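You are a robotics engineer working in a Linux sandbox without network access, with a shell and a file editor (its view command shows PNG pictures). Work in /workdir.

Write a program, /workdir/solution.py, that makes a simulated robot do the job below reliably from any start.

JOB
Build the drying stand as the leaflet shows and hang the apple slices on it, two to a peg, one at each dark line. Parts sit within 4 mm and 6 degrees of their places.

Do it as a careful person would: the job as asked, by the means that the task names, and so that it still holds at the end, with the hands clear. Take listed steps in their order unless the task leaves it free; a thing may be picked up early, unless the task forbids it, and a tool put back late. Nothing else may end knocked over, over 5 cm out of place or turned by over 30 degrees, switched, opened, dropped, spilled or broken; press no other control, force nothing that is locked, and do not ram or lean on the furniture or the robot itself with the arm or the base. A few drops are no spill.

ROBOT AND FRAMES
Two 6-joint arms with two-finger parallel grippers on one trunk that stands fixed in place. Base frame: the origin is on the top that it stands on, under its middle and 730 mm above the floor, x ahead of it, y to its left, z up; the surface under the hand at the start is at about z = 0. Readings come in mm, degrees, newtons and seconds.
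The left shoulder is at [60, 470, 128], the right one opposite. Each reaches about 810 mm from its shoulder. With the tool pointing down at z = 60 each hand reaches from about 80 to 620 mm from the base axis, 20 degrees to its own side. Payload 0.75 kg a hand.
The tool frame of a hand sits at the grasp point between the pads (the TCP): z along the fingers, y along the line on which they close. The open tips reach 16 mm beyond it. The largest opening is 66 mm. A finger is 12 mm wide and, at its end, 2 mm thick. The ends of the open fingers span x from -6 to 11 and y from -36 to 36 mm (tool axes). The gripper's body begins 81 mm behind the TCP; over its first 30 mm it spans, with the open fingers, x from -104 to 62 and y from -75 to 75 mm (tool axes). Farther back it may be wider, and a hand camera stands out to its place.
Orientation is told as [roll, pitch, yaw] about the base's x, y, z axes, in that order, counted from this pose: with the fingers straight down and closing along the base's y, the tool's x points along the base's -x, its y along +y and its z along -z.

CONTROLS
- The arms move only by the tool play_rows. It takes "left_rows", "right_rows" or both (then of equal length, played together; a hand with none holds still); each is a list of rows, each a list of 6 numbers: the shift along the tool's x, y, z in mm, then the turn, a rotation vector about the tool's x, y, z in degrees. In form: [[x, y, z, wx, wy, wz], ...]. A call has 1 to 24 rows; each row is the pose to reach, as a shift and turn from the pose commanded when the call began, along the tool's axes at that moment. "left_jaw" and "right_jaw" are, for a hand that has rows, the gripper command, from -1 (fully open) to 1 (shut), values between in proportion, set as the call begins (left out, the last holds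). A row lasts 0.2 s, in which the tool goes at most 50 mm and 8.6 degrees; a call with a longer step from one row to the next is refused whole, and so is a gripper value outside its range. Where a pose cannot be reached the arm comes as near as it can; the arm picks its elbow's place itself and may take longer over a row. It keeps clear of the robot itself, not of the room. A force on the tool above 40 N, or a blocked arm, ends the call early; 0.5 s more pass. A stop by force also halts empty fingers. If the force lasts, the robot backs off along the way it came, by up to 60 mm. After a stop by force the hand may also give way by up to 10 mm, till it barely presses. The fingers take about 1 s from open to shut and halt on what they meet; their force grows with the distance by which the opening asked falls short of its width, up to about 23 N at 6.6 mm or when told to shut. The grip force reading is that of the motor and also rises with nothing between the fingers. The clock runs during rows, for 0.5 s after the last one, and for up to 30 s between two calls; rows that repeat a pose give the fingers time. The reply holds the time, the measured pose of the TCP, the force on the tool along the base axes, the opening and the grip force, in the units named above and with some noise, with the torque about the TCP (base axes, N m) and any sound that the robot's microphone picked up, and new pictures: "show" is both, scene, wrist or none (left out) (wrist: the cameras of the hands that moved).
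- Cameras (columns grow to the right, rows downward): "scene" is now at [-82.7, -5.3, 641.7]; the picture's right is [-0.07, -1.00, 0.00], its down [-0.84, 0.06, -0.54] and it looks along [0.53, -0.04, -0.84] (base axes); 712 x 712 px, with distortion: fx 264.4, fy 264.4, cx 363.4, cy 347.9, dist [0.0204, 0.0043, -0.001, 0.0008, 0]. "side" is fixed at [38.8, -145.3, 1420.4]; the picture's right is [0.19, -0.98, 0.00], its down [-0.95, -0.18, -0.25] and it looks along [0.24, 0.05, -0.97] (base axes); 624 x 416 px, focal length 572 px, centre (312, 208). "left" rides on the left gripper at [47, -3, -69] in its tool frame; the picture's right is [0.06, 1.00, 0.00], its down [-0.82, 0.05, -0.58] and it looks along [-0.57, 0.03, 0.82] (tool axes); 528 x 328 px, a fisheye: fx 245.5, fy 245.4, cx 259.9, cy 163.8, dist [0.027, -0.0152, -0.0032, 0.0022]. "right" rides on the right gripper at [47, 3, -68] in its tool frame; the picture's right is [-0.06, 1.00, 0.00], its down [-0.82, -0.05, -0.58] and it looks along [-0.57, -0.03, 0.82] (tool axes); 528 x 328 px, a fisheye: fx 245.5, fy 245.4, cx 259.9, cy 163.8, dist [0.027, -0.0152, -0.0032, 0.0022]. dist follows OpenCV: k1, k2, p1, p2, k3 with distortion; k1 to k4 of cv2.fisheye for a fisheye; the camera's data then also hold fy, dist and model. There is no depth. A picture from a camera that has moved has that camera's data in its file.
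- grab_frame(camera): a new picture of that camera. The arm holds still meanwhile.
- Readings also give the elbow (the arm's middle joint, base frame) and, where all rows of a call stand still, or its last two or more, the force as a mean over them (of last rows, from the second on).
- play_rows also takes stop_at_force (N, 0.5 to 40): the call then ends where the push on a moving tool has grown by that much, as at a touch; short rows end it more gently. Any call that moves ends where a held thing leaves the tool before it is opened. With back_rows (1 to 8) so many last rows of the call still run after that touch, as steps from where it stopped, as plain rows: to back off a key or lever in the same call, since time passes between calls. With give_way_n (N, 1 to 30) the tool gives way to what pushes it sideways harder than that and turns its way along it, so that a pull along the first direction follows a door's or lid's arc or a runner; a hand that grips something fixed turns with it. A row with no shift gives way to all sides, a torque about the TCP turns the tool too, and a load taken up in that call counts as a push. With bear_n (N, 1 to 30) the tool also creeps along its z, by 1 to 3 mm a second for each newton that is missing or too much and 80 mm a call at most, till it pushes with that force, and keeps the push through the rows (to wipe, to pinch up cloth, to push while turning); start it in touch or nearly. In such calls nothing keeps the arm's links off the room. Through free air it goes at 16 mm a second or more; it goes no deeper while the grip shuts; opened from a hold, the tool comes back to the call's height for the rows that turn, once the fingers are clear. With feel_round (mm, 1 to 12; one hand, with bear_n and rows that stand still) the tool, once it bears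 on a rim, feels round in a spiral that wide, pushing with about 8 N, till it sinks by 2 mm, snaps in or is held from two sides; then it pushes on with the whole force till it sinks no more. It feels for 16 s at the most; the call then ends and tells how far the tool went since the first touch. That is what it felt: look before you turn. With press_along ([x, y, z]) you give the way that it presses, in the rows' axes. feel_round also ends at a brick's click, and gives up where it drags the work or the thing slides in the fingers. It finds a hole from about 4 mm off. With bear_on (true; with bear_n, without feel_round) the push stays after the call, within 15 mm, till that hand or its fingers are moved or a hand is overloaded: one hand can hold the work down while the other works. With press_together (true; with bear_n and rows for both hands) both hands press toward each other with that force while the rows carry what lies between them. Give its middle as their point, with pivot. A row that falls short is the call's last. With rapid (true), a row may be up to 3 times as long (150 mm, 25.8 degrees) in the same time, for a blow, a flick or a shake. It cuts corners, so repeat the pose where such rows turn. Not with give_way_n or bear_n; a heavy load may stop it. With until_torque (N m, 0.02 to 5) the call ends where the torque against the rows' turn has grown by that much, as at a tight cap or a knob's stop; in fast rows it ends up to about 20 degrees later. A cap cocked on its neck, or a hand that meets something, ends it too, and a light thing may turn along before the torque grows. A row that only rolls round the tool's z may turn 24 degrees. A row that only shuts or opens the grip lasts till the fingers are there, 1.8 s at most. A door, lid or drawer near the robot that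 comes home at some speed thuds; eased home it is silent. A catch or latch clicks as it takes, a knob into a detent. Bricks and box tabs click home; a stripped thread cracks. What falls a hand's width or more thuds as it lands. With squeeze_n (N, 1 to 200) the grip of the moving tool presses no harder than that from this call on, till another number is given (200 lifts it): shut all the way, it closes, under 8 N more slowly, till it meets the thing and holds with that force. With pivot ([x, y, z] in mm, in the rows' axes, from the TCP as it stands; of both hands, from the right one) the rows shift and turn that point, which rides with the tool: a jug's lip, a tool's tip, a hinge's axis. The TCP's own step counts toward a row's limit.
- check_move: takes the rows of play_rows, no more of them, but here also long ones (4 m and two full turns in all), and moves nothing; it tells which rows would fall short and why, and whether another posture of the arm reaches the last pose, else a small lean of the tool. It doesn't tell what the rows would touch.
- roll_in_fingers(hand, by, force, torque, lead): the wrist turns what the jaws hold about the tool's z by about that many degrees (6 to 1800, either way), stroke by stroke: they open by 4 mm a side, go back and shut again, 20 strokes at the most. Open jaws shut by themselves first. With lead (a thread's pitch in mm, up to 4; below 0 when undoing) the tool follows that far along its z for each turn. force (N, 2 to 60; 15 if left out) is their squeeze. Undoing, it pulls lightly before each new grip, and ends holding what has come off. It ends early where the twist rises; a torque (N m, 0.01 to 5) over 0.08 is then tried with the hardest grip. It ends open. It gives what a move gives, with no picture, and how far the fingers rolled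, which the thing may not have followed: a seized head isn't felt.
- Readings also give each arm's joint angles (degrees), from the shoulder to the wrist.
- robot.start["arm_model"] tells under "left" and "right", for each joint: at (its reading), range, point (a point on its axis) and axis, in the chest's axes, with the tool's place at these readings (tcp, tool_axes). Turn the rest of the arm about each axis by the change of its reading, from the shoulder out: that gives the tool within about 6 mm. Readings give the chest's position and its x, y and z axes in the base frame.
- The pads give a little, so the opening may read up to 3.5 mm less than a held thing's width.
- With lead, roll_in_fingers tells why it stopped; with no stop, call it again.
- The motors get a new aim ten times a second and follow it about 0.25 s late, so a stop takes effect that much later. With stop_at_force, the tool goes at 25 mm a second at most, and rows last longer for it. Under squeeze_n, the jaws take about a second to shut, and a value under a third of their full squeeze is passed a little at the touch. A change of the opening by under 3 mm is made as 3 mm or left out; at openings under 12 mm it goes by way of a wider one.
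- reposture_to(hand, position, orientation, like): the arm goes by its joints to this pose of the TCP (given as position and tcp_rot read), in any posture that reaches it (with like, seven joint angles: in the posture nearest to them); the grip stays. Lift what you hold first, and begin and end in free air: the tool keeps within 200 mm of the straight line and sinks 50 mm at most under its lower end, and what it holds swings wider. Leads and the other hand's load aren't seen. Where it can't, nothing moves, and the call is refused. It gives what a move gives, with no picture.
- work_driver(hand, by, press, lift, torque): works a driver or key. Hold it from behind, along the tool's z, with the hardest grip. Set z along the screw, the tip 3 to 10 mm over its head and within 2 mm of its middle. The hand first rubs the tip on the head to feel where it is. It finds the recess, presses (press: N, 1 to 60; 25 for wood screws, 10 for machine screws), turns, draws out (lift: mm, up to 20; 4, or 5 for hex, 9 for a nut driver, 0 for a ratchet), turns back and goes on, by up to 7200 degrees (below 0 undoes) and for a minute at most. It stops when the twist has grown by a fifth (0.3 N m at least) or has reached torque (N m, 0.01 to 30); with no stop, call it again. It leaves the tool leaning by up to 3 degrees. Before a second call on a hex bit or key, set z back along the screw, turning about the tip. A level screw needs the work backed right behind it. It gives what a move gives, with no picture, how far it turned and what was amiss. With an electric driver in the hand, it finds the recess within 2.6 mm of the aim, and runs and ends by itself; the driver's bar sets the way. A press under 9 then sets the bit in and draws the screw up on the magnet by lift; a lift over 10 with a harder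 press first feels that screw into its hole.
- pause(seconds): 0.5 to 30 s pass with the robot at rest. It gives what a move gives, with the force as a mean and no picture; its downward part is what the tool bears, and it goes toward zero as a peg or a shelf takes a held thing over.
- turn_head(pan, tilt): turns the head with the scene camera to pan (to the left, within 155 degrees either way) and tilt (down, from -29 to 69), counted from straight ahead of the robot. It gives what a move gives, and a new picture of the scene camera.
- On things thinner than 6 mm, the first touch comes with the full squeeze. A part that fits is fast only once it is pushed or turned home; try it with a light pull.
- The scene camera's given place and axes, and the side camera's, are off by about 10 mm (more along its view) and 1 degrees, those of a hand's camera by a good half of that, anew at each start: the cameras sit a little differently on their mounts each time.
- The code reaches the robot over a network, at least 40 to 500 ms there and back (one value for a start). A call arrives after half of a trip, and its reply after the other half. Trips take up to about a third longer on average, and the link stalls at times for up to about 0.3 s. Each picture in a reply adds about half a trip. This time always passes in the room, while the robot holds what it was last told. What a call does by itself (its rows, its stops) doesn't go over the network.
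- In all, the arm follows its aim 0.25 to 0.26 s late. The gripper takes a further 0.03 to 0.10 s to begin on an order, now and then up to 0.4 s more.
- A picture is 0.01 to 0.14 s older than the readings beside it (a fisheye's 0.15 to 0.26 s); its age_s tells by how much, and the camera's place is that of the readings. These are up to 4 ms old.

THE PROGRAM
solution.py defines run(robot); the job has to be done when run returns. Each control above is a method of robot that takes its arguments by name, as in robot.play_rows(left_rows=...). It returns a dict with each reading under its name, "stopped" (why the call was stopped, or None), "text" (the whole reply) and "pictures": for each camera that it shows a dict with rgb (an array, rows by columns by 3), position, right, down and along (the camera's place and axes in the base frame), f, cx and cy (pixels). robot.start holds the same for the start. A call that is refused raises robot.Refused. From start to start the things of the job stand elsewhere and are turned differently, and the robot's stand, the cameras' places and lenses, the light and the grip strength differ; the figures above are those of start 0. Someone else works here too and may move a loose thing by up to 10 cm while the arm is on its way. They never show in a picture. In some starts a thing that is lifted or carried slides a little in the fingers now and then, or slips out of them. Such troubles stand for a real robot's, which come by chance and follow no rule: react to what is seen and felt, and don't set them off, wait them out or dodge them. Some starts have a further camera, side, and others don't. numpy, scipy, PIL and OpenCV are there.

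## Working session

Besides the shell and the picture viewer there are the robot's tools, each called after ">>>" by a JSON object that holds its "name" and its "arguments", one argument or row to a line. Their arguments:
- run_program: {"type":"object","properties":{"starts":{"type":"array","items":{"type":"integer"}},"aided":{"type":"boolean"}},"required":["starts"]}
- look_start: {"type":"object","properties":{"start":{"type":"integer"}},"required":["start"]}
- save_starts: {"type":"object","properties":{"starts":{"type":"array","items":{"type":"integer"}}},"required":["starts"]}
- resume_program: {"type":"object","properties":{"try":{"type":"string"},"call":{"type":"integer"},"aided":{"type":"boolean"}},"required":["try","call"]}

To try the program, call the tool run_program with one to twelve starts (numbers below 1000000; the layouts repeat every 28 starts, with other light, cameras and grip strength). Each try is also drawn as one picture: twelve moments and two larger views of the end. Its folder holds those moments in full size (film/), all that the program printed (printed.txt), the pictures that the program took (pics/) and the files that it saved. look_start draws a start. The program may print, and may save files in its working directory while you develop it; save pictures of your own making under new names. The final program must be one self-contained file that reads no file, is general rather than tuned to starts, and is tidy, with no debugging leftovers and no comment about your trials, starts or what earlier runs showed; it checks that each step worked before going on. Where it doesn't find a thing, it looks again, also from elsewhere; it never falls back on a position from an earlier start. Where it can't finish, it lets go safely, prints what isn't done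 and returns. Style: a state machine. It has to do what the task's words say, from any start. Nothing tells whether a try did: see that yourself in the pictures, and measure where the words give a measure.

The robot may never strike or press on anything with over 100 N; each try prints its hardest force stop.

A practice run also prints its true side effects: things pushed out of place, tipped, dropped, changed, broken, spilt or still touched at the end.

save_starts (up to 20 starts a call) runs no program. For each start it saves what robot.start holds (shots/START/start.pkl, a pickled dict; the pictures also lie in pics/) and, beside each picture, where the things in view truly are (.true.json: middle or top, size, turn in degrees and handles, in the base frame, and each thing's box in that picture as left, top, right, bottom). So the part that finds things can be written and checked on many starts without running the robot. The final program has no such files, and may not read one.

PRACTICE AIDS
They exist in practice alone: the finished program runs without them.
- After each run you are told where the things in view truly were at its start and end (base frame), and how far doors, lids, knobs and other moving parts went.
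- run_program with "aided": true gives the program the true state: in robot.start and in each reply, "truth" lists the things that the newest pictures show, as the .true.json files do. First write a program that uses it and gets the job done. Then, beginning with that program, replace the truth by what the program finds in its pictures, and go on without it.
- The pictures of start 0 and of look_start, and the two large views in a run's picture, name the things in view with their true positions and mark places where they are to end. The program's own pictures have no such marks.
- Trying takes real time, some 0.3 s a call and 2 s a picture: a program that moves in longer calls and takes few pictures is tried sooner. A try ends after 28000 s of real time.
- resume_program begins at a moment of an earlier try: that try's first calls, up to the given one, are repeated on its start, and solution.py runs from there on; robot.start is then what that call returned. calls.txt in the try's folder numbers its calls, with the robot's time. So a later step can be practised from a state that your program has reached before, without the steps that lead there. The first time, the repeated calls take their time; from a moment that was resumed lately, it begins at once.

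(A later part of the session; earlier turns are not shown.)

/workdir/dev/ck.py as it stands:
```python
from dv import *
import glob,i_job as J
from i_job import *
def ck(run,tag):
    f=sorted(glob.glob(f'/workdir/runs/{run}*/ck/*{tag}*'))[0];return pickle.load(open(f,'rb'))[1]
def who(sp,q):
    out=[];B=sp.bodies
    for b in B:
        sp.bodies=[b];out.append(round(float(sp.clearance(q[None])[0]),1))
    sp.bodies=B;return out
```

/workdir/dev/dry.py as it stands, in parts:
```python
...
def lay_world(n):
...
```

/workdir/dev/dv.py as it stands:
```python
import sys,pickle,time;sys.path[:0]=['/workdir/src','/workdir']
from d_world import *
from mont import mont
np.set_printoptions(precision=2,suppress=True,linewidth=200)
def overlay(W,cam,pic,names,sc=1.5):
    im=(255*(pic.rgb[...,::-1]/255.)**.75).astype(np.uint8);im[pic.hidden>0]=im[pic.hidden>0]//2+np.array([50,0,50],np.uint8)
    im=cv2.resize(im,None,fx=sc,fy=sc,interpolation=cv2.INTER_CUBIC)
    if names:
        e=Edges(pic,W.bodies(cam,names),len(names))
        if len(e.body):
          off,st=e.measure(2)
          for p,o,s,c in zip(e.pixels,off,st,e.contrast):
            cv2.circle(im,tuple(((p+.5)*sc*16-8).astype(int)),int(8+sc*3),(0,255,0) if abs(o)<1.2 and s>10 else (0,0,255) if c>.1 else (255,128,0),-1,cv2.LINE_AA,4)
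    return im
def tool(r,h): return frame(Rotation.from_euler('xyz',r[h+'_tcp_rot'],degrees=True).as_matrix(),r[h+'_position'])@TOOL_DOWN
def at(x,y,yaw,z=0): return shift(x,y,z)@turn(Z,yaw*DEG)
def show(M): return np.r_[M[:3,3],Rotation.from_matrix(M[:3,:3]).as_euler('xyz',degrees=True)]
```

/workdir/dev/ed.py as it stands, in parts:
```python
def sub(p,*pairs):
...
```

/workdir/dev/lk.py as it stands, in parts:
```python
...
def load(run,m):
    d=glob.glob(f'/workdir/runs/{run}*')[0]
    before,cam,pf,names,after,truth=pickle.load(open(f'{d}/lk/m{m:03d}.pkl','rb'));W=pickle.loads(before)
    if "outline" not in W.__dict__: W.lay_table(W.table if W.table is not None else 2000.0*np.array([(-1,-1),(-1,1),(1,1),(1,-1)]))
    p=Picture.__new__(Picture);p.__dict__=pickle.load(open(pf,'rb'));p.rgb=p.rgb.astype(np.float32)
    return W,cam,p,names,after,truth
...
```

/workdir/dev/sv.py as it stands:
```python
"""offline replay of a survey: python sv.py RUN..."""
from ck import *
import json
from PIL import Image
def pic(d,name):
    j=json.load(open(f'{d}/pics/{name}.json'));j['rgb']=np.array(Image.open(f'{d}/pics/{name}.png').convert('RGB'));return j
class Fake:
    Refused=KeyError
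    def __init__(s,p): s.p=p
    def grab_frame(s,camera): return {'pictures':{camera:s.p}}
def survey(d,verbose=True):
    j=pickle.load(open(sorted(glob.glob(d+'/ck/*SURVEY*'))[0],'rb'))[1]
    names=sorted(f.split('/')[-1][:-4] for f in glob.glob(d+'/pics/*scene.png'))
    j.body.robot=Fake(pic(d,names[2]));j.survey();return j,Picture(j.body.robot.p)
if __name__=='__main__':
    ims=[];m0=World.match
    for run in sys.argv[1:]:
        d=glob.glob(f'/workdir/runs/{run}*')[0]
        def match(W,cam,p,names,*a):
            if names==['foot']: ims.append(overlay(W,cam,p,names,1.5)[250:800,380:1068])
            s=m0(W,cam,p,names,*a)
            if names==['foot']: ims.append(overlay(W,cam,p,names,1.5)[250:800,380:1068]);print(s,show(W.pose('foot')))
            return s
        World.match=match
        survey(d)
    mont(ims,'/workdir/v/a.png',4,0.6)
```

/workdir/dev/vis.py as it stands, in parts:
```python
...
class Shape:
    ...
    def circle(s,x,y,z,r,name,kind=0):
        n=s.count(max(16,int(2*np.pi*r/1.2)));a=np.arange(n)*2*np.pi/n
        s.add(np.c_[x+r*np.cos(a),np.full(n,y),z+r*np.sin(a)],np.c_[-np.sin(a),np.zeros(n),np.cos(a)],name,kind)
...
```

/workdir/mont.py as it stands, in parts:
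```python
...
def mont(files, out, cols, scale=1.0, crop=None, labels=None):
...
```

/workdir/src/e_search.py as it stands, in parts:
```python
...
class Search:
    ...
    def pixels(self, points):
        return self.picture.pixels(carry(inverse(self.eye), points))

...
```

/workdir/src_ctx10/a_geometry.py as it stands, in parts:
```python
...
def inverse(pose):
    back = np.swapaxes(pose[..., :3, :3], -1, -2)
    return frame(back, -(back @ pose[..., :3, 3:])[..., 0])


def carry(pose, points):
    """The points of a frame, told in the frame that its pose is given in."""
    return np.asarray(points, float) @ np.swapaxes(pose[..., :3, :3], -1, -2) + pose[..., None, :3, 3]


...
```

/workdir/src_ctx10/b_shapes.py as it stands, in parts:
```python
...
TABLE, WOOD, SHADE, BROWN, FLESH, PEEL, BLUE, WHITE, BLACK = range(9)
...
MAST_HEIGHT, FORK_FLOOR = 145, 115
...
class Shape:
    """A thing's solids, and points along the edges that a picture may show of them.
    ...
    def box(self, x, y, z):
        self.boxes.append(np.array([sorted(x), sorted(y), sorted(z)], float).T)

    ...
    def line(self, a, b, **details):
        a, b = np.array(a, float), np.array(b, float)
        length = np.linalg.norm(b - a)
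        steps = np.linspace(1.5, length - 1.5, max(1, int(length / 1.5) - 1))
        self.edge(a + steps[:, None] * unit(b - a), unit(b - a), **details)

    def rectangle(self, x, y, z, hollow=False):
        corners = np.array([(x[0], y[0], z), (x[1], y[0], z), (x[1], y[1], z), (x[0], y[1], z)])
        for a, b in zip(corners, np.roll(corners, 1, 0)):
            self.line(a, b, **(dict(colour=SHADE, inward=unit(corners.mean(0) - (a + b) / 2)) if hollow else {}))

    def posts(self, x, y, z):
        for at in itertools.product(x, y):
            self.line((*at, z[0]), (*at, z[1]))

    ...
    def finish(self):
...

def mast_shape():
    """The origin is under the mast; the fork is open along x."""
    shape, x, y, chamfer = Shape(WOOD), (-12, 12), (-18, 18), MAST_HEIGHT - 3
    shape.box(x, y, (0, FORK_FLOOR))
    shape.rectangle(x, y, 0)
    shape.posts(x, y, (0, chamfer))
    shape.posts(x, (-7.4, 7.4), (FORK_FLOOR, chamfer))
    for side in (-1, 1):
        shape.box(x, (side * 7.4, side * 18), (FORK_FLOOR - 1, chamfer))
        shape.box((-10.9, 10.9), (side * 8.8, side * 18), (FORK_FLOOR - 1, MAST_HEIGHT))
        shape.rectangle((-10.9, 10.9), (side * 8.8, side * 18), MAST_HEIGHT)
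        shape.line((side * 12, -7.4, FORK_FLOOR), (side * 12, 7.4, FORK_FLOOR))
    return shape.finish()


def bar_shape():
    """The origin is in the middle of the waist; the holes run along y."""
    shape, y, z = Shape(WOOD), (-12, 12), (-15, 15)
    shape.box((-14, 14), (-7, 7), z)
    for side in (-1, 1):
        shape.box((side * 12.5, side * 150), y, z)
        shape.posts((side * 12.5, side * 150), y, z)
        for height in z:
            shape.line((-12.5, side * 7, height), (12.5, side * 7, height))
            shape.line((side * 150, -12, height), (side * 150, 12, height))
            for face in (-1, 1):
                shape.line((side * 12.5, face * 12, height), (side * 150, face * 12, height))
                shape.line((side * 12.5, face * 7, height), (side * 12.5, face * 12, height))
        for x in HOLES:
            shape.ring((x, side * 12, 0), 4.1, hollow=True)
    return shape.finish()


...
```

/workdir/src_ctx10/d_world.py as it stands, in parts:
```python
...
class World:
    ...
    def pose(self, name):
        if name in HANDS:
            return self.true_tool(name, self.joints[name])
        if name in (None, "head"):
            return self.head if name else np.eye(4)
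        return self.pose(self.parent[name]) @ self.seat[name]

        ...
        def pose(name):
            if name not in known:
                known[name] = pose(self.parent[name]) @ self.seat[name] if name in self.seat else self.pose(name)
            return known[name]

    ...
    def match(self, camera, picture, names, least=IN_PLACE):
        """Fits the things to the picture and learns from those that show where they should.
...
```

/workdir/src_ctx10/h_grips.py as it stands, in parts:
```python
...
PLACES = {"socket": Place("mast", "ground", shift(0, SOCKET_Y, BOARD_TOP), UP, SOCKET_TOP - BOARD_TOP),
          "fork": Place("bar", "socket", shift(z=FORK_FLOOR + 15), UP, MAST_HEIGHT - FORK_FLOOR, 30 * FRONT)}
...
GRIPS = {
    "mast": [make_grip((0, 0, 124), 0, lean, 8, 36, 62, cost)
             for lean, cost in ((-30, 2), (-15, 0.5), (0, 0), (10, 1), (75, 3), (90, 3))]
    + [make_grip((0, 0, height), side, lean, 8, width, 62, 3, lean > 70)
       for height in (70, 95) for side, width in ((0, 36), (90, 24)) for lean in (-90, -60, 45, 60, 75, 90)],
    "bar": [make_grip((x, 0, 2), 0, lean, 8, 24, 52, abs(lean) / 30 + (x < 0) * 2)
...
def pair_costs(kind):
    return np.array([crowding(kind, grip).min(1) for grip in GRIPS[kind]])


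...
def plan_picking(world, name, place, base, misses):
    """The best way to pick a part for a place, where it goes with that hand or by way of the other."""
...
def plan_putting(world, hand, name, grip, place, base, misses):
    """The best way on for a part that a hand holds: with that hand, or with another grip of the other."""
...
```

View /workdir/v/a.png

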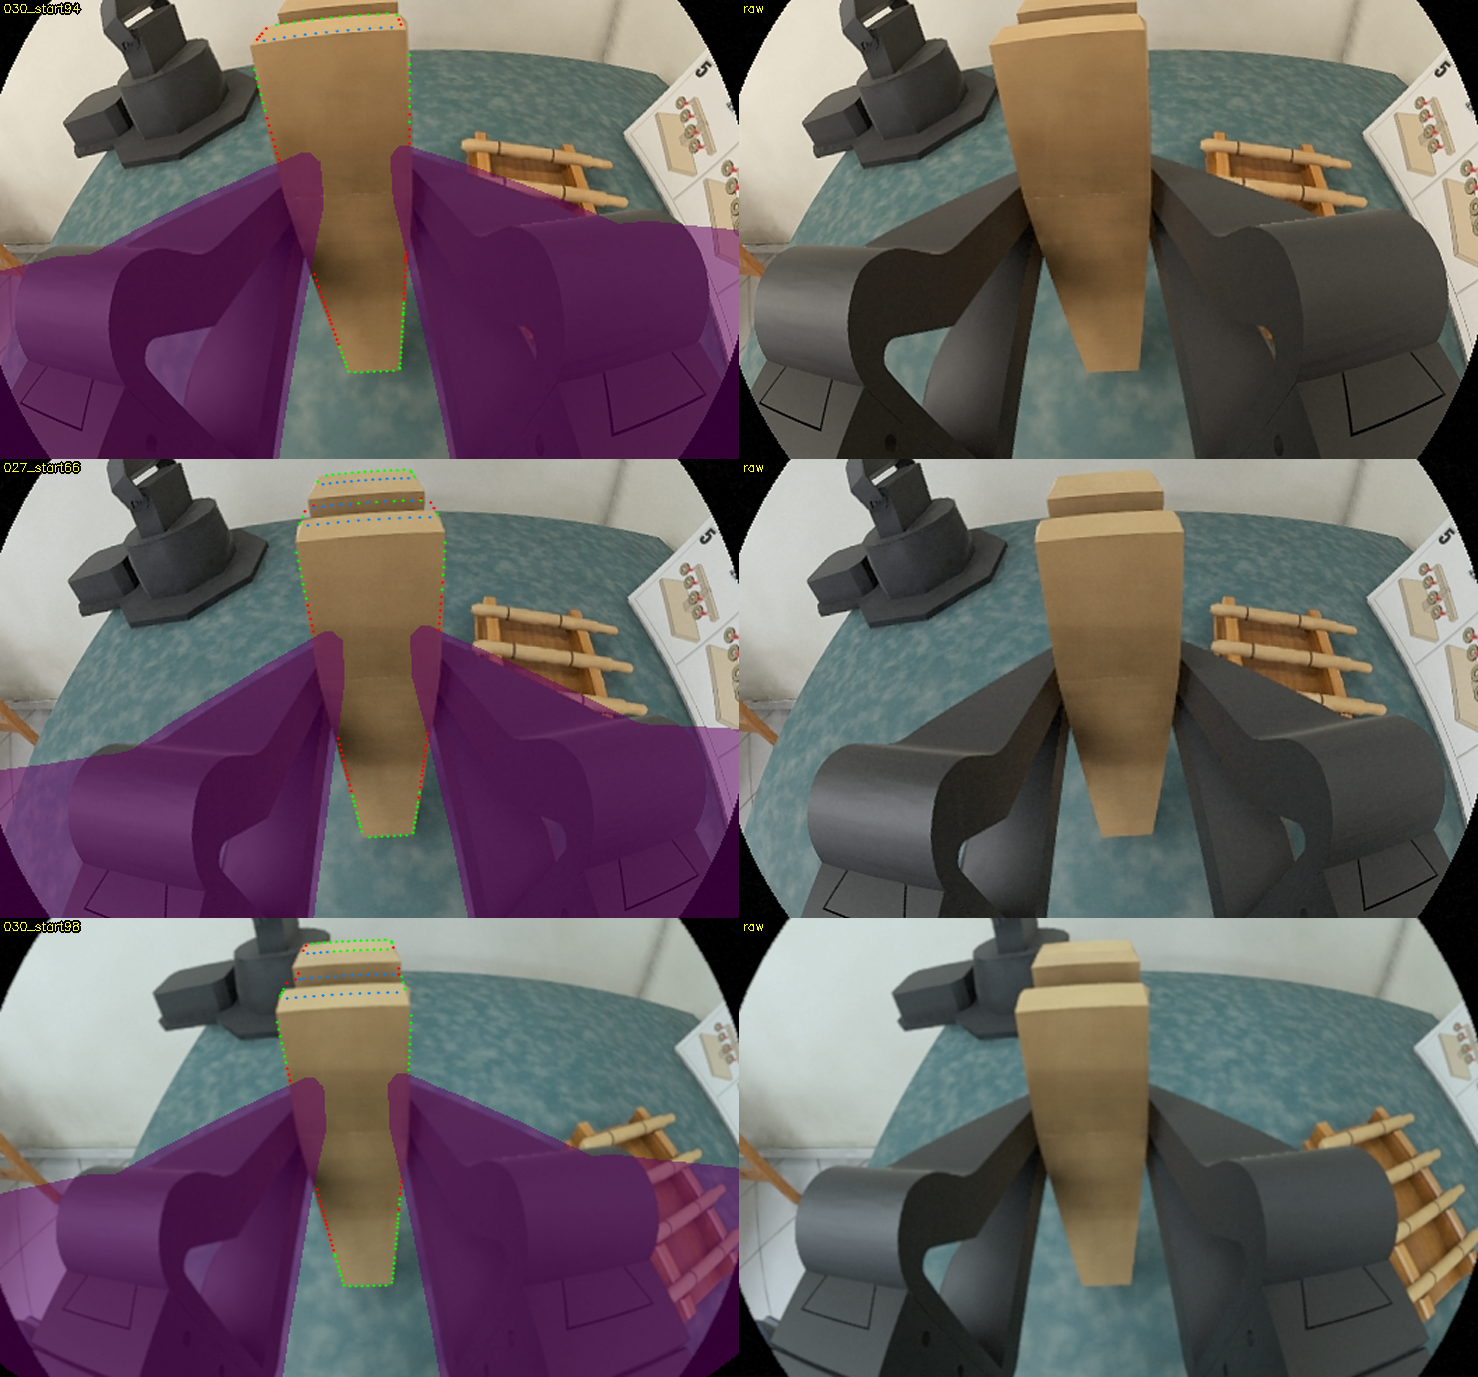

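```bash
cd /workdir/dev; cat > t87.py <<'EOF'
from dry import *
import h_grips as H
G0=list(GRIPS['mast'])
def desc(g): 
    gp=g.pose;return 'h%.0f side%d lean%.0f'%(gp[2,3],abs(gp[0,1])>0.7,np.arccos(-gp[2,2])/DEG*np.sign(gp[2,0]))
for n in range(28):
    W=lay_world(n);p=PLACES['socket'];out=[]
    for v in(0,1):
        GRIPS['mast']=[g._replace(fits=False) if v and g.width==24 else g for g in G0];pair_costs.cache_clear()
        pl=plan_picking(W,'mast',p,W.pose('foot'),collections.Counter())
        pp=plan_putting(W,pl.hand,'mast',pl.grip,p,W.pose('foot'),collections.Counter())
        out.append('%s %s %.1f -> %s %s'%(pl.hand[0],desc(pl.grip),pl.cost,pp.hand[0],desc(pp.grip)))
    if out[0]!=out[1]: print(n,*out,sep=' | ')
    else: print(n,out[0])
EOF
python t87.py
```

```text
0 l h95 side1 lean-90 15.4 -> r h132 side0 lean-15
1 r h131 side0 lean-30 2.8 -> r h131 side0 lean-30
2 r h132 side0 lean-15 0.6 -> r h132 side0 lean-15
3 r h132 side0 lean-15 1.8 -> r h132 side0 lean-15
4 l h97 side0 lean75 23.8 -> l h97 side0 lean75
5 r h131 side0 lean-30 2.3 -> r h131 side0 lean-30
6 r h131 side0 lean-30 3.9 -> r h131 side0 lean-30
7 l h74 side0 lean60 15.1 -> r h132 side0 lean-15
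8 r h132 side0 lean-15 0.6 -> r h132 side0 lean-15
9 r h126 side0 lean75 4.5 -> r h126 side0 lean75
10 | r h97 side1 lean75 4.9 -> r h97 side1 lean75 | l h97 side0 lean75 11.2 -> l h97 side0 lean75
11 r h131 side0 lean-30 2.3 -> r h131 side0 lean-30
12 r h132 side0 lean-0 0.0 -> r h132 side0 lean-0
13 l h126 side0 lean75 4.5 -> l h126 side0 lean75
14 | r h97 side1 lean75 7.1 -> r h97 side1 lean75 | l h74 side0 lean60 16.7 -> r h132 side0 lean-15
15 r h132 side0 lean-15 2.0 -> r h132 side0 lean-15
16 l h131 side0 lean-30 9.6 -> l h131 side0 lean-30
17 l h126 side0 lean75 6.3 -> l h126 side0 lean75
18 r h131 side0 lean-30 3.7 -> r h131 side0 lean-30
19 l h74 side0 lean-60 16.8 -> r h126 side0 lean75
20 r h132 side0 lean-0 0.0 -> r h132 side0 lean-0
21 r h131 side0 lean-30 2.3 -> r h131 side0 lean-30
22 l h74 side0 lean60 14.6 -> r h132 side0 lean-15
23 r h132 side0 lean-0 0.0 -> r h132 side0 lean-0
24 r h132 side0 lean-15 0.6 -> r h132 side0 lean-15
25 r h131 side0 lean-30 2.3 -> r h131 side0 lean-30
26 r h131 side0 lean-30 2.3 -> r h131 side0 lean-30
27 l h131 side0 lean-30 3.5 -> l h131 side0 lean-30
```

```bash
cd /workdir/dev; cat > t88.py <<'EOF'
from lk import *
def rect(run,m,face,sc=8):
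    W,cam,p,names,after,_=load(run,m)
    V=inverse(W.pose(cam))@W.pose('mast')
    W.parent,W.seat,W.error=after['p'],after['s'],after['e']
    V=inverse(W.pose(cam))@W.pose('mast');eye=inverse(V)[:3,3]
    u,z=np.meshgrid(np.arange(-24,24,1/sc),np.arange(152,-8,-1/sc))
    pts=np.stack([u,0*u+18*np.sign(eye[1]),z],-1) if face=='y' else np.stack([0*u+12*np.sign(eye[0]),u,z],-1)
    px=p.pixels(carry(V,pts.reshape(-1,3))).reshape(*u.shape,2).astype(np.float32)
    im=cv2.remap((255*(p.rgb[...,::-1]/255.)**.75).astype(np.uint8),px,None,cv2.INTER_CUBIC)
    h=12 if face=='y' else 18
    for s in(-1,1):
        for zz in range(0,146,5): cv2.circle(im,(int((24+s*h)*sc),int((152-zz)*sc)),1,(0,0,255),-1)
    for zz in(0,145):
        for x in range(-h,h,3): cv2.circle(im,(int((24+x)*sc),int((152-zz)*sc)),1,(0,0,255),-1)
    return im
o=pickle.load(open('/tmp/heldmast.pkl','rb'))
f=lambda r:[m for a,m,s,v in o if a==r][0]
ims=[rect('030_start94',67,'y'),rect('027_start66',62,'y'),rect('030_start93',f('030_start93'),'x'),rect('030_start91',f('030_start91'),'x')]
mont(ims,'/workdir/v/a.png',4,1)
EOF
python t88.py
```

```text
(no output)
```

View /workdir/v/a.png

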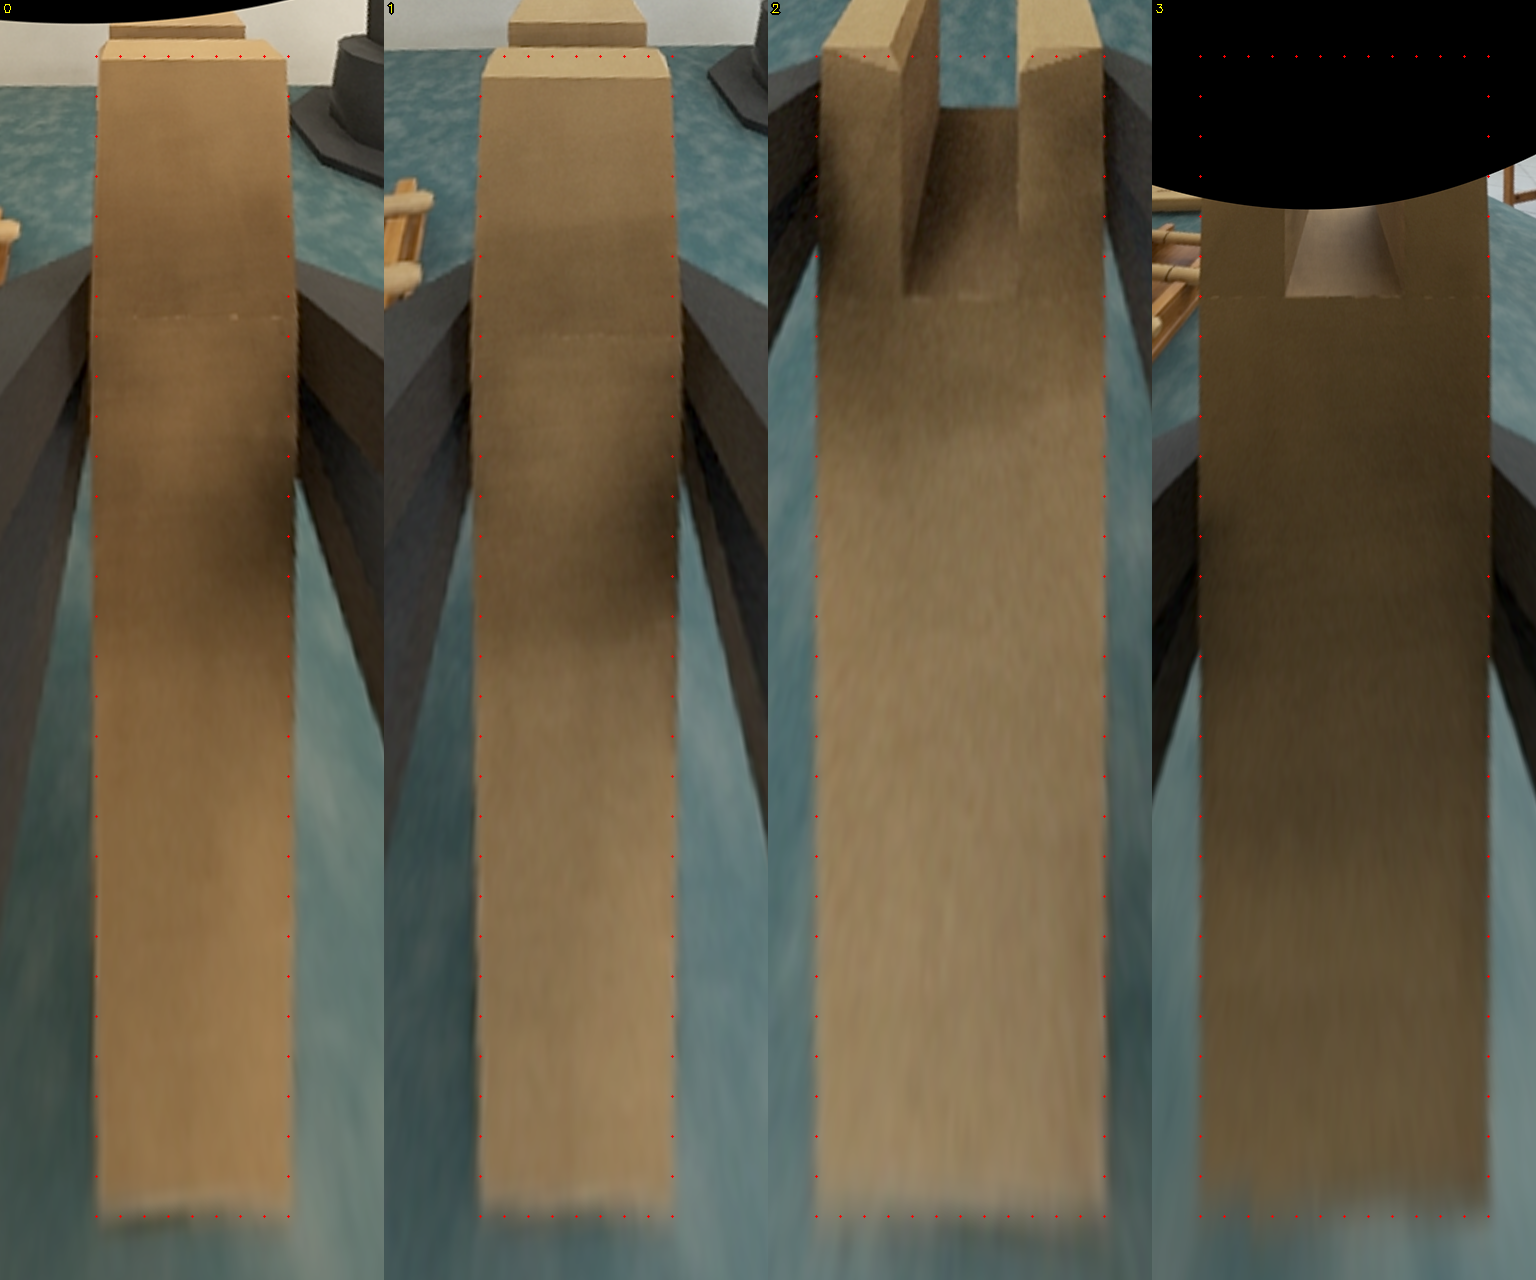

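```bash
cd /workdir/dev; cat > t89.py <<'EOF'
from lk import *
import collections
o=pickle.load(open('/tmp/heldmast.pkl','rb'));R=collections.defaultdict(list)
for a,m,s,v in o:
    if len(R[a])>=4: continue
    W,cam,p,names,after,_=load(a,m);s0=W.seat['mast'];sup=W.match(cam,p,names).get('mast',0)
    R[a].append((v,sup,np.linalg.norm((inverse(s0)@W.seat['mast'])[:2,3]),(inverse(s0)@W.seat['mast'])[2,3]))
for a,v in R.items(): print(a,' '.join('%.2f>%.2f(%.1f,%.1f)'%x for x in v))
A=np.concatenate(list(R.values()));print(A[:,:2].mean(0),np.median(abs(A[:,2:]),0))
EOF
python t89.py | tail -1
cat > e4.py <<'EOF'
from ed import sub
sub('b_shapes.py',(('def mast_shape():','def bar_shape():'),'''def mast_shape():
    """The origin is under the mast; the fork is open along x. Its prongs taper, and are chamfered on the inside."""
    shape, x, y, chamfer, tip = Shape(WOOD), (-12, 12), (-18, 18), MAST_HEIGHT - 3, 10.9
    shape.box(x, y, (0, FORK_FLOOR))
    shape.rectangle(x, y, 0)
    shape.posts(x, y, (0, FORK_FLOOR))
    shape.posts(x, (-7.4, 7.4), (FORK_FLOOR, chamfer))
    for side in (-1, 1):
        shape.box(x, (side * 7.4, side * 9), (FORK_FLOOR - 1, chamfer))
        for half, height in ((11.8, 10), (11.45, 20), (11.1, 30)):
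            shape.box((-half, half), (side * 8.8, side * 18), (FORK_FLOOR - 1, FORK_FLOOR + height))
        shape.rectangle((-tip, tip), (side * 8.8, side * 18), MAST_HEIGHT)
        shape.line((side * 12, -7.4, FORK_FLOOR), (side * 12, 7.4, FORK_FLOOR))
        for face in y:
            shape.line((side * 12, face, FORK_FLOOR), (side * tip, face, MAST_HEIGHT))
    return shape.finish()


'''))
EOF
PYTHONPATH=. python e4.py; python t89.py
```

```text
[0.91 0.92] [0.19 0.05]
025_start58 0.97>0.97(0.5,-0.2) 0.93>0.95(0.5,-0.4) 0.93>0.95(0.1,0.0) 0.94>0.96(0.1,0.0)
025_start61 0.95>0.96(1.9,1.0) 0.95>0.96(0.2,-0.1) 0.95>0.96(0.1,-0.0) 0.96>0.97(0.1,-0.0)
027_start65 0.98>0.97(1.8,-0.1) 0.82>0.82(0.2,-0.1) 0.80>0.79(0.0,0.0) 0.85>0.83(0.1,-0.0)
027_start66 0.63>0.99(1.0,-0.6) 0.63>0.98(0.4,0.3) 0.62>0.94(0.4,0.2) 0.61>0.96(0.7,-0.1)
027_start67 0.99>0.99(1.1,1.0) 0.95>0.97(1.4,-2.2) 0.94>0.96(0.2,-0.0) 0.95>0.97(0.1,-0.0)
027_start68 0.95>0.95(1.4,-0.2) 0.92>0.91(0.0,-0.2) 0.91>0.91(0.1,0.1) 0.90>0.88(0.1,0.0)
027_start69 0.95>0.95(0.3,1.8) 0.96>0.95(0.1,0.1) 0.96>0.96(0.0,0.0) 0.94>0.94(0.0,-0.0)
027_start70 0.70>0.97(1.0,0.1) 0.69>0.98(0.4,1.1) 0.70>0.95(0.2,0.6) 0.84>0.97(0.3,0.7)
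027_start71 0.96>0.96(1.0,-0.0) 0.95>0.96(0.1,-0.1) 0.94>0.95(0.1,0.0) 0.93>0.95(0.1,0.0)
027_start72 0.94>0.94(1.3,-1.5) 0.97>0.98(0.7,-0.2) 0.97>0.97(0.0,-0.0) 0.96>0.97(0.0,0.0)
028_start73 0.95>0.95(1.6,1.1) 0.94>0.94(0.1,-0.1) 0.94>0.94(0.1,0.0) 0.94>0.94(0.2,-0.0)
028_start74 0.99>0.99(0.7,-4.7) 0.96>0.96(0.8,-0.1) 0.97>0.96(0.1,-0.0) 0.99>0.99(0.1,-0.0)
028_start75 0.88>0.93(0.7,-0.4) 0.99>0.99(0.3,-0.1) 0.98>0.98(0.6,0.7) 0.97>0.97(0.2,0.0)
028_start76 0.95>0.96(2.9,0.5) 0.85>0.85(0.1,-0.2) 0.91>0.91(1.3,0.2) 0.91>0.92(1.1,-0.0)
028_start77 0.98>0.99(1.8,-0.7) 0.96>0.97(0.4,-0.1) 0.85>0.88(0.4,-0.0) 0.93>0.95(0.3,0.0)
028_start78 0.99>1.00(0.6,-1.0) 0.98>1.00(0.1,0.2) 0.97>0.98(2.7,-0.2) 0.94>0.94(0.7,0.1)
028_start79 0.93>0.91(1.4,0.1) 0.88>0.87(0.1,-0.1) 0.78>0.78(0.2,0.1) 0.81>0.83(0.2,0.1)
028_start80 0.97>0.97(0.5,0.1) 0.95>0.96(0.2,-0.1) 0.93>0.94(0.1,0.0) 0.94>0.95(0.1,0.0)
028_start81 0.96>0.97(3.3,-1.3) 0.95>0.96(0.3,-0.0) 0.96>0.97(0.4,0.0) 0.95>0.96(0.1,-0.0)
028_start82 0.99>0.99(1.2,-0.3) 0.98>0.98(0.1,-0.1) 0.97>0.97(0.1,-0.0) 0.97>0.96(0.4,0.0)
028_start83 0.96>0.94(0.8,0.8) 0.93>0.95(0.5,-0.1) 0.89>0.90(0.1,0.0) 0.92>0.92(0.1,-0.0)
029_start76 0.95>0.95(2.7,-0.1) 0.87>0.85(0.1,0.2) 0.87>0.90(0.1,0.1) 0.86>0.89(0.1,0.1)
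029_start78 0.99>0.99(0.3,0.2) 1.00>1.00(0.1,0.1) 0.99>0.99(0.8,-0.1) 0.94>0.94(0.2,0.2)
029_start82 1.00>0.99(1.0,-1.6) 0.98>0.98(0.1,-0.1) 0.97>0.97(0.2,0.0) 0.98>0.98(0.0,0.0)
029_start83 0.97>0.97(0.4,1.6) 0.93>0.94(0.4,-0.1) 0.90>0.90(0.1,0.0) 0.93>0.93(0.2,-0.0)
029_start84 0.76>0.82(0.6,0.6) 0.94>0.98(0.1,-0.3) 0.92>0.92(1.4,-0.1) 0.94>0.94(0.1,-0.4)
029_start85 0.98>0.98(1.1,-0.6) 0.93>0.94(0.4,-0.1) 0.91>0.92(0.4,-0.0) 0.93>0.93(0.2,0.0)
029_start86 0.97>0.97(1.5,-0.1) 0.95>0.96(0.3,-0.2) 0.94>0.95(0.0,-0.0) 0.95>0.95(0.2,0.0)
029_start87 0.97>0.98(1.0,0.2) 0.95>0.95(0.1,-0.1) 0.95>0.95(0.1,-0.0) 0.96>0.96(0.1,0.0)
030_start88 0.18>0.11(0.0,0.0) 0.81>0.94(2.8,-9.5) 0.99>0.99(1.6,0.5) 0.99>0.97(0.4,-0.0)
030_start89 0.98>0.97(0.1,-0.9) 0.96>0.95(0.6,-0.0) 0.96>0.95(0.1,0.0) 0.96>0.96(0.4,0.0)
030_start90 0.94>0.95(1.4,0.5) 0.93>0.92(0.1,-0.0) 0.94>0.92(0.2,-0.0) 0.93>0.93(1.2,0.1)
030_start91 0.94>0.97(0.4,1.7) 0.95>0.95(0.1,0.1) 0.97>0.97(1.0,0.7) 0.88>0.87(0.0,0.0)
030_start92 0.98>0.98(0.4,-1.6) 0.95>0.96(0.1,-0.0) 0.96>0.96(0.0,0.0) 0.96>0.96(0.2,0.0)
030_start93 0.97>0.97(0.9,0.7) 0.90>0.90(0.1,-0.0) 0.90>0.90(0.1,-0.0) 0.91>0.91(0.1,0.1)
030_start94 0.73>1.00(1.4,-0.4) 0.94>0.98(0.3,1.1) 0.93>0.99(3.7,0.8) 0.88>0.98(3.7,0.8)
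030_start95 0.98>0.97(1.6,0.7) 0.95>0.95(0.3,-0.2) 0.96>0.96(0.1,-0.0) 0.96>0.96(0.0,-0.0)
030_start96 0.97>0.97(1.6,-1.0) 0.78>0.76(2.4,0.7) 0.87>0.85(1.9,-0.0) 0.87>0.87(0.2,-0.2)
030_start97 0.95>0.95(1.7,1.6) 0.95>0.95(0.1,-0.0) 0.94>0.94(0.1,-0.0) 0.94>0.95(0.0,-0.0)
030_start98 0.77>0.99(1.4,-4.1) 0.79>0.91(0.4,0.7) 0.76>0.85(0.2,0.3) 0.76>0.84(3.1,0.3)
[0.91 0.94] [0.26 0.08]
```

```bash
cd /workdir/dev; cat > t90.py <<'EOF'
from sv import *
import sv
part=int(sys.argv[1]);rng=np.random.default_rng(part);seen=set();p0=sv.pic
D=[d for d in sorted(glob.glob('/workdir/runs/02[5789]_*')+glob.glob('/workdir/runs/030_*'),reverse=True) if glob.glob(d+'/ck/*SURVEY*')]
D=[d for d in D if not(d.split('start')[1] in seen or seen.add(d.split('start')[1]))]
for d in D[part::2]:
    out=[]
    f=sorted(glob.glob(d+'/ck/*CHOOSE*'));ref=pickle.load(open(f[0],'rb'))[1].world if f else None
    for stress in(0,1):
        g=np.exp(rng.choice([-1,1])*np.array([-0.16,0,0.14])+rng.normal(0,0.04,3)+rng.choice([-0.45,0.3])) if stress else np.ones(3)
        def pic(d,n):
            j=p0(d,n);j['rgb']=np.clip(j['rgb']*g,0,255);return j
        sv.pic=pic
        try:
            j,_=survey(d);W=j.world;R=ref or W
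            o=[]
            for n in('foot','mast','bar','rest','rack','leaflet'):
                dd,a=gap(R.pose(n),W.pose(n));a=a if n=='foot' else min(a,abs(180-a)) if n!='rack' else min(a%90,90-a%90)
                if dd>(25 if n!='leaflet' else 40) or a>8: o.append('%s %.0f %.0f'%(n,dd,a))
            out.append(str(o))
        except Trouble as t: out.append(str(t))
    print(d[-11:],g.round(2),*out,flush=True)
EOF
(OMP_NUM_THREADS=1 python t90.py 0 > /tmp/a0.txt 2>&1 &  OMP_NUM_THREADS=1 python t90.py 1 > /tmp/a1.txt 2>&1; wait); cat /tmp/a0.txt /tmp/a1.txt
```

```text
030_start98 [1.14 1.38 1.56] [] []
030_start96 [1.61 1.42 1.22] [] []
030_start94 [1.09 1.32 1.56] [] []
030_start92 [1.57 1.28 1.14] [] []
030_start90 [1.56 1.37 1.22] [] []
030_start88 [0.79 0.62 0.56] [] []
029_start87 [1.59 1.31 1.13] [] []
029_start85 [1.6  1.3  1.16] [] []
029_start83 [0.56 0.64 0.74] [] []
029_start78 [0.74 0.66 0.59] [] []
028_start81 [1.22 1.42 1.6 ] [] []
028_start79 [0.54 0.68 0.79] [] []
028_start75 [0.79 0.65 0.53] [] []
028_start73 [1.18 1.28 1.58] [] []
027_start71 [0.56 0.61 0.71] ['rest 26 0'] ['rest 27 0']
027_start69 [0.52 0.68 0.72] [] []
027_start67 [0.54 0.68 0.77] [] []
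027_start65 [0.69 0.64 0.57] [] []
025_start58 [0.73 0.69 0.53] [] []
030_start97 [1.64 1.37 1.11] [] []
030_start95 [0.76 0.62 0.57] [] []
030_start93 [1.16 1.35 1.59] [] []
030_start91 [0.54 0.63 0.75] [] []
030_start89 [0.54 0.62 0.73] [] []
30_start112 [1.57 1.42 1.22] [] []
029_start86 [1.07 1.34 1.53] [] []
029_start84 [0.55 0.69 0.7 ] [] []
029_start82 [1.72 1.39 1.21] ['foot 28 1', 'mast 24 68', 'rack 30 1'] []
029_start76 [1.08 1.36 1.56] [] []
028_start80 [1.12 1.35 1.5 ] [] []
028_start77 [1.15 1.35 1.52] [] []
028_start74 [1.19 1.37 1.5 ] [] []
027_start72 [1.13 1.4  1.49] [] []
027_start70 [1.15 1.28 1.53] [] []
027_start68 [0.55 0.61 0.7 ] [] []
027_start66 [0.53 0.64 0.76] [] []
025_start61 [1.16 1.42 1.53] [] []
```

```bash
cd /workdir; cmp dev/stub.py solution.py; python -c "
import sys;sys.path[:0]=['src'];import i_job"; sed -n '/def engage/,/def wiggle/p;/def withdraw/,/def inspect/p' src/i_job.py; df -h /workdir | tail -1
```

```text
    def engage(self, out):
        """Notes that the part meets its place, so far out, and returns the state that brings it home."""
        self.engaged, self.seen_in, self.stalls, self.failed = True, self.place.depth - out, 0, None
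        return State.THREAD if self.place.kind == "slice" else State.PUSH

    def gauge(self):
        """Looks how far out the part still is after it has touched its place; once in, it keeps to the line it found."""
        self.shake(self.base)
        self.unsettle(self.part, 0.3)
        self.expect(self.hand, self.base, self.part)
        out, across = self.from_seat(self.part)
        self.seen_in = self.place.depth - out
        if self.place.kind == "peg" and self.seen_in > 4:
            self.offset = np.clip(across, -2.5, 2.5)
        return out

    def wiggle(self, tool):
    def withdraw(self):
        """Draws the part straight back for a new try, but lets go of one that is well in or that doesn't come free."""
        world, body, hand, place = self.world, self.body, self.hand, self.place
        if self.seen_in > (CAUGHT if self.failed is State.WITHDRAW else WELL_IN[place.kind]):
            return State.RELEASE
        self.engaged, self.failed = self.seen_in > CAUGHT, None
        way = world.pose(self.base)[:3, :3] @ place.out
        body.relax(hand)
        body.slide(hand, shift(*way * max(place.depth + 8 - self.from_seat(self.part)[0], 8)) @ world.pose(hand), 5, False)
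        self.engaged &= place.kind == "peg"
        self.misses[self.goal][hand] += 1
        out = self.gauge()
        if self.seen_in > CAUGHT:
            return self.engage(out)
        self.engaged = False
        body.slide(hand, shift(*way * max(place.depth + STAND_OFF - out, 5)) @ world.pose(hand))
        return State.LINE_UP if self.way_on().hand == hand else State.DECIDE

    def release(self):
        hand, place, (out, _) = self.hand, self.place, self.from_seat(self.part)
        if place.kind == "slice" and self.failed is not State.RELEASE:
            self.body.slide(hand, shift(z=-HANG) @ self.world.true_tool(hand, self.body.drives[hand].aim), 4)
        self.filled[self.goal], self.failed = self.part, None
        self.unchecked.append(self.goal)
        self.shake(self.base)
        self.let_go(self.base, shift(*place.out * out * (place.out[Z] == 0)) @ place.seat,
                    SEATED_PLAY[place.kind] + spread(out * place.out[Z] * UP, 0))
        if self.locate(hand) >= IN_PLACE and not self.misplaced(self.goal):
            self.unchecked.pop()
        return State.CHOOSE

    def check(self):
        """Looks from other sides at a part that did not show at its place."""
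        world, self.goal = self.world, self.unchecked[0]
        self.part, pose = self.filled[self.goal], world.pose(self.base) @ self.place.seat
        middle, sightings = carry(pose, [SHAPES[self.place.kind].middle])[0], []
        sides = [pose[:3, :3] @ side for side in ((0.8, -0.5, 1), (-0.8, -0.5, 1), (0, -0.2, 1))]
        for hand in self.views(middle, 190, sides):
            world.put(self.part, self.base, self.place.seat, SEATED_PLAY[self.place.kind] * 2)
            support = self.locate(hand)
            if support >= IN_PLACE:
                sightings.append((support, self.misplaced(self.goal), world.seat[self.part]))
                if support >= CERTAIN and not sightings[-1][1]:
                    break
        if not sightings and self.failed is not State.CHECK:
            raise Trouble(f"the {self.part} doesn't show at its place")
        self.unchecked.pop(0)
        if not sightings:
            self.lose(self.part)
            return State.CHOOSE
        _, misplaced, seat = max(sightings, key=lambda sighting: sighting[0] - 0.08 * sighting[1])
        world.put(self.part, self.base, seat, SEATED_PLAY[self.place.kind])
        mendable = not world.children(self.part) and self.visits[self.goal, State.ADJUST] < MOST_ADJUSTMENTS
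        return State.ADJUST if misplaced and mendable else State.CHOOSE

    def adjust(self):
        """Takes a part again where it sits, to bring it right home."""
        self.plan = plan_retaking(self.world, self.part, self.place, self.world.pose(self.base))
        if np.isinf(self.plan.cost):
            return State.CHOOSE
        self.unchecked.append(self.goal)
        self.park(OTHER[self.plan.hand])
        self.take()
        del self.filled[self.unchecked.pop()]
        state = self.engage(self.from_seat(self.part)[0])
        self.gauge()
        return state

    def inspect(self):
/dev/vda        252G   20G   62G  25% /
```

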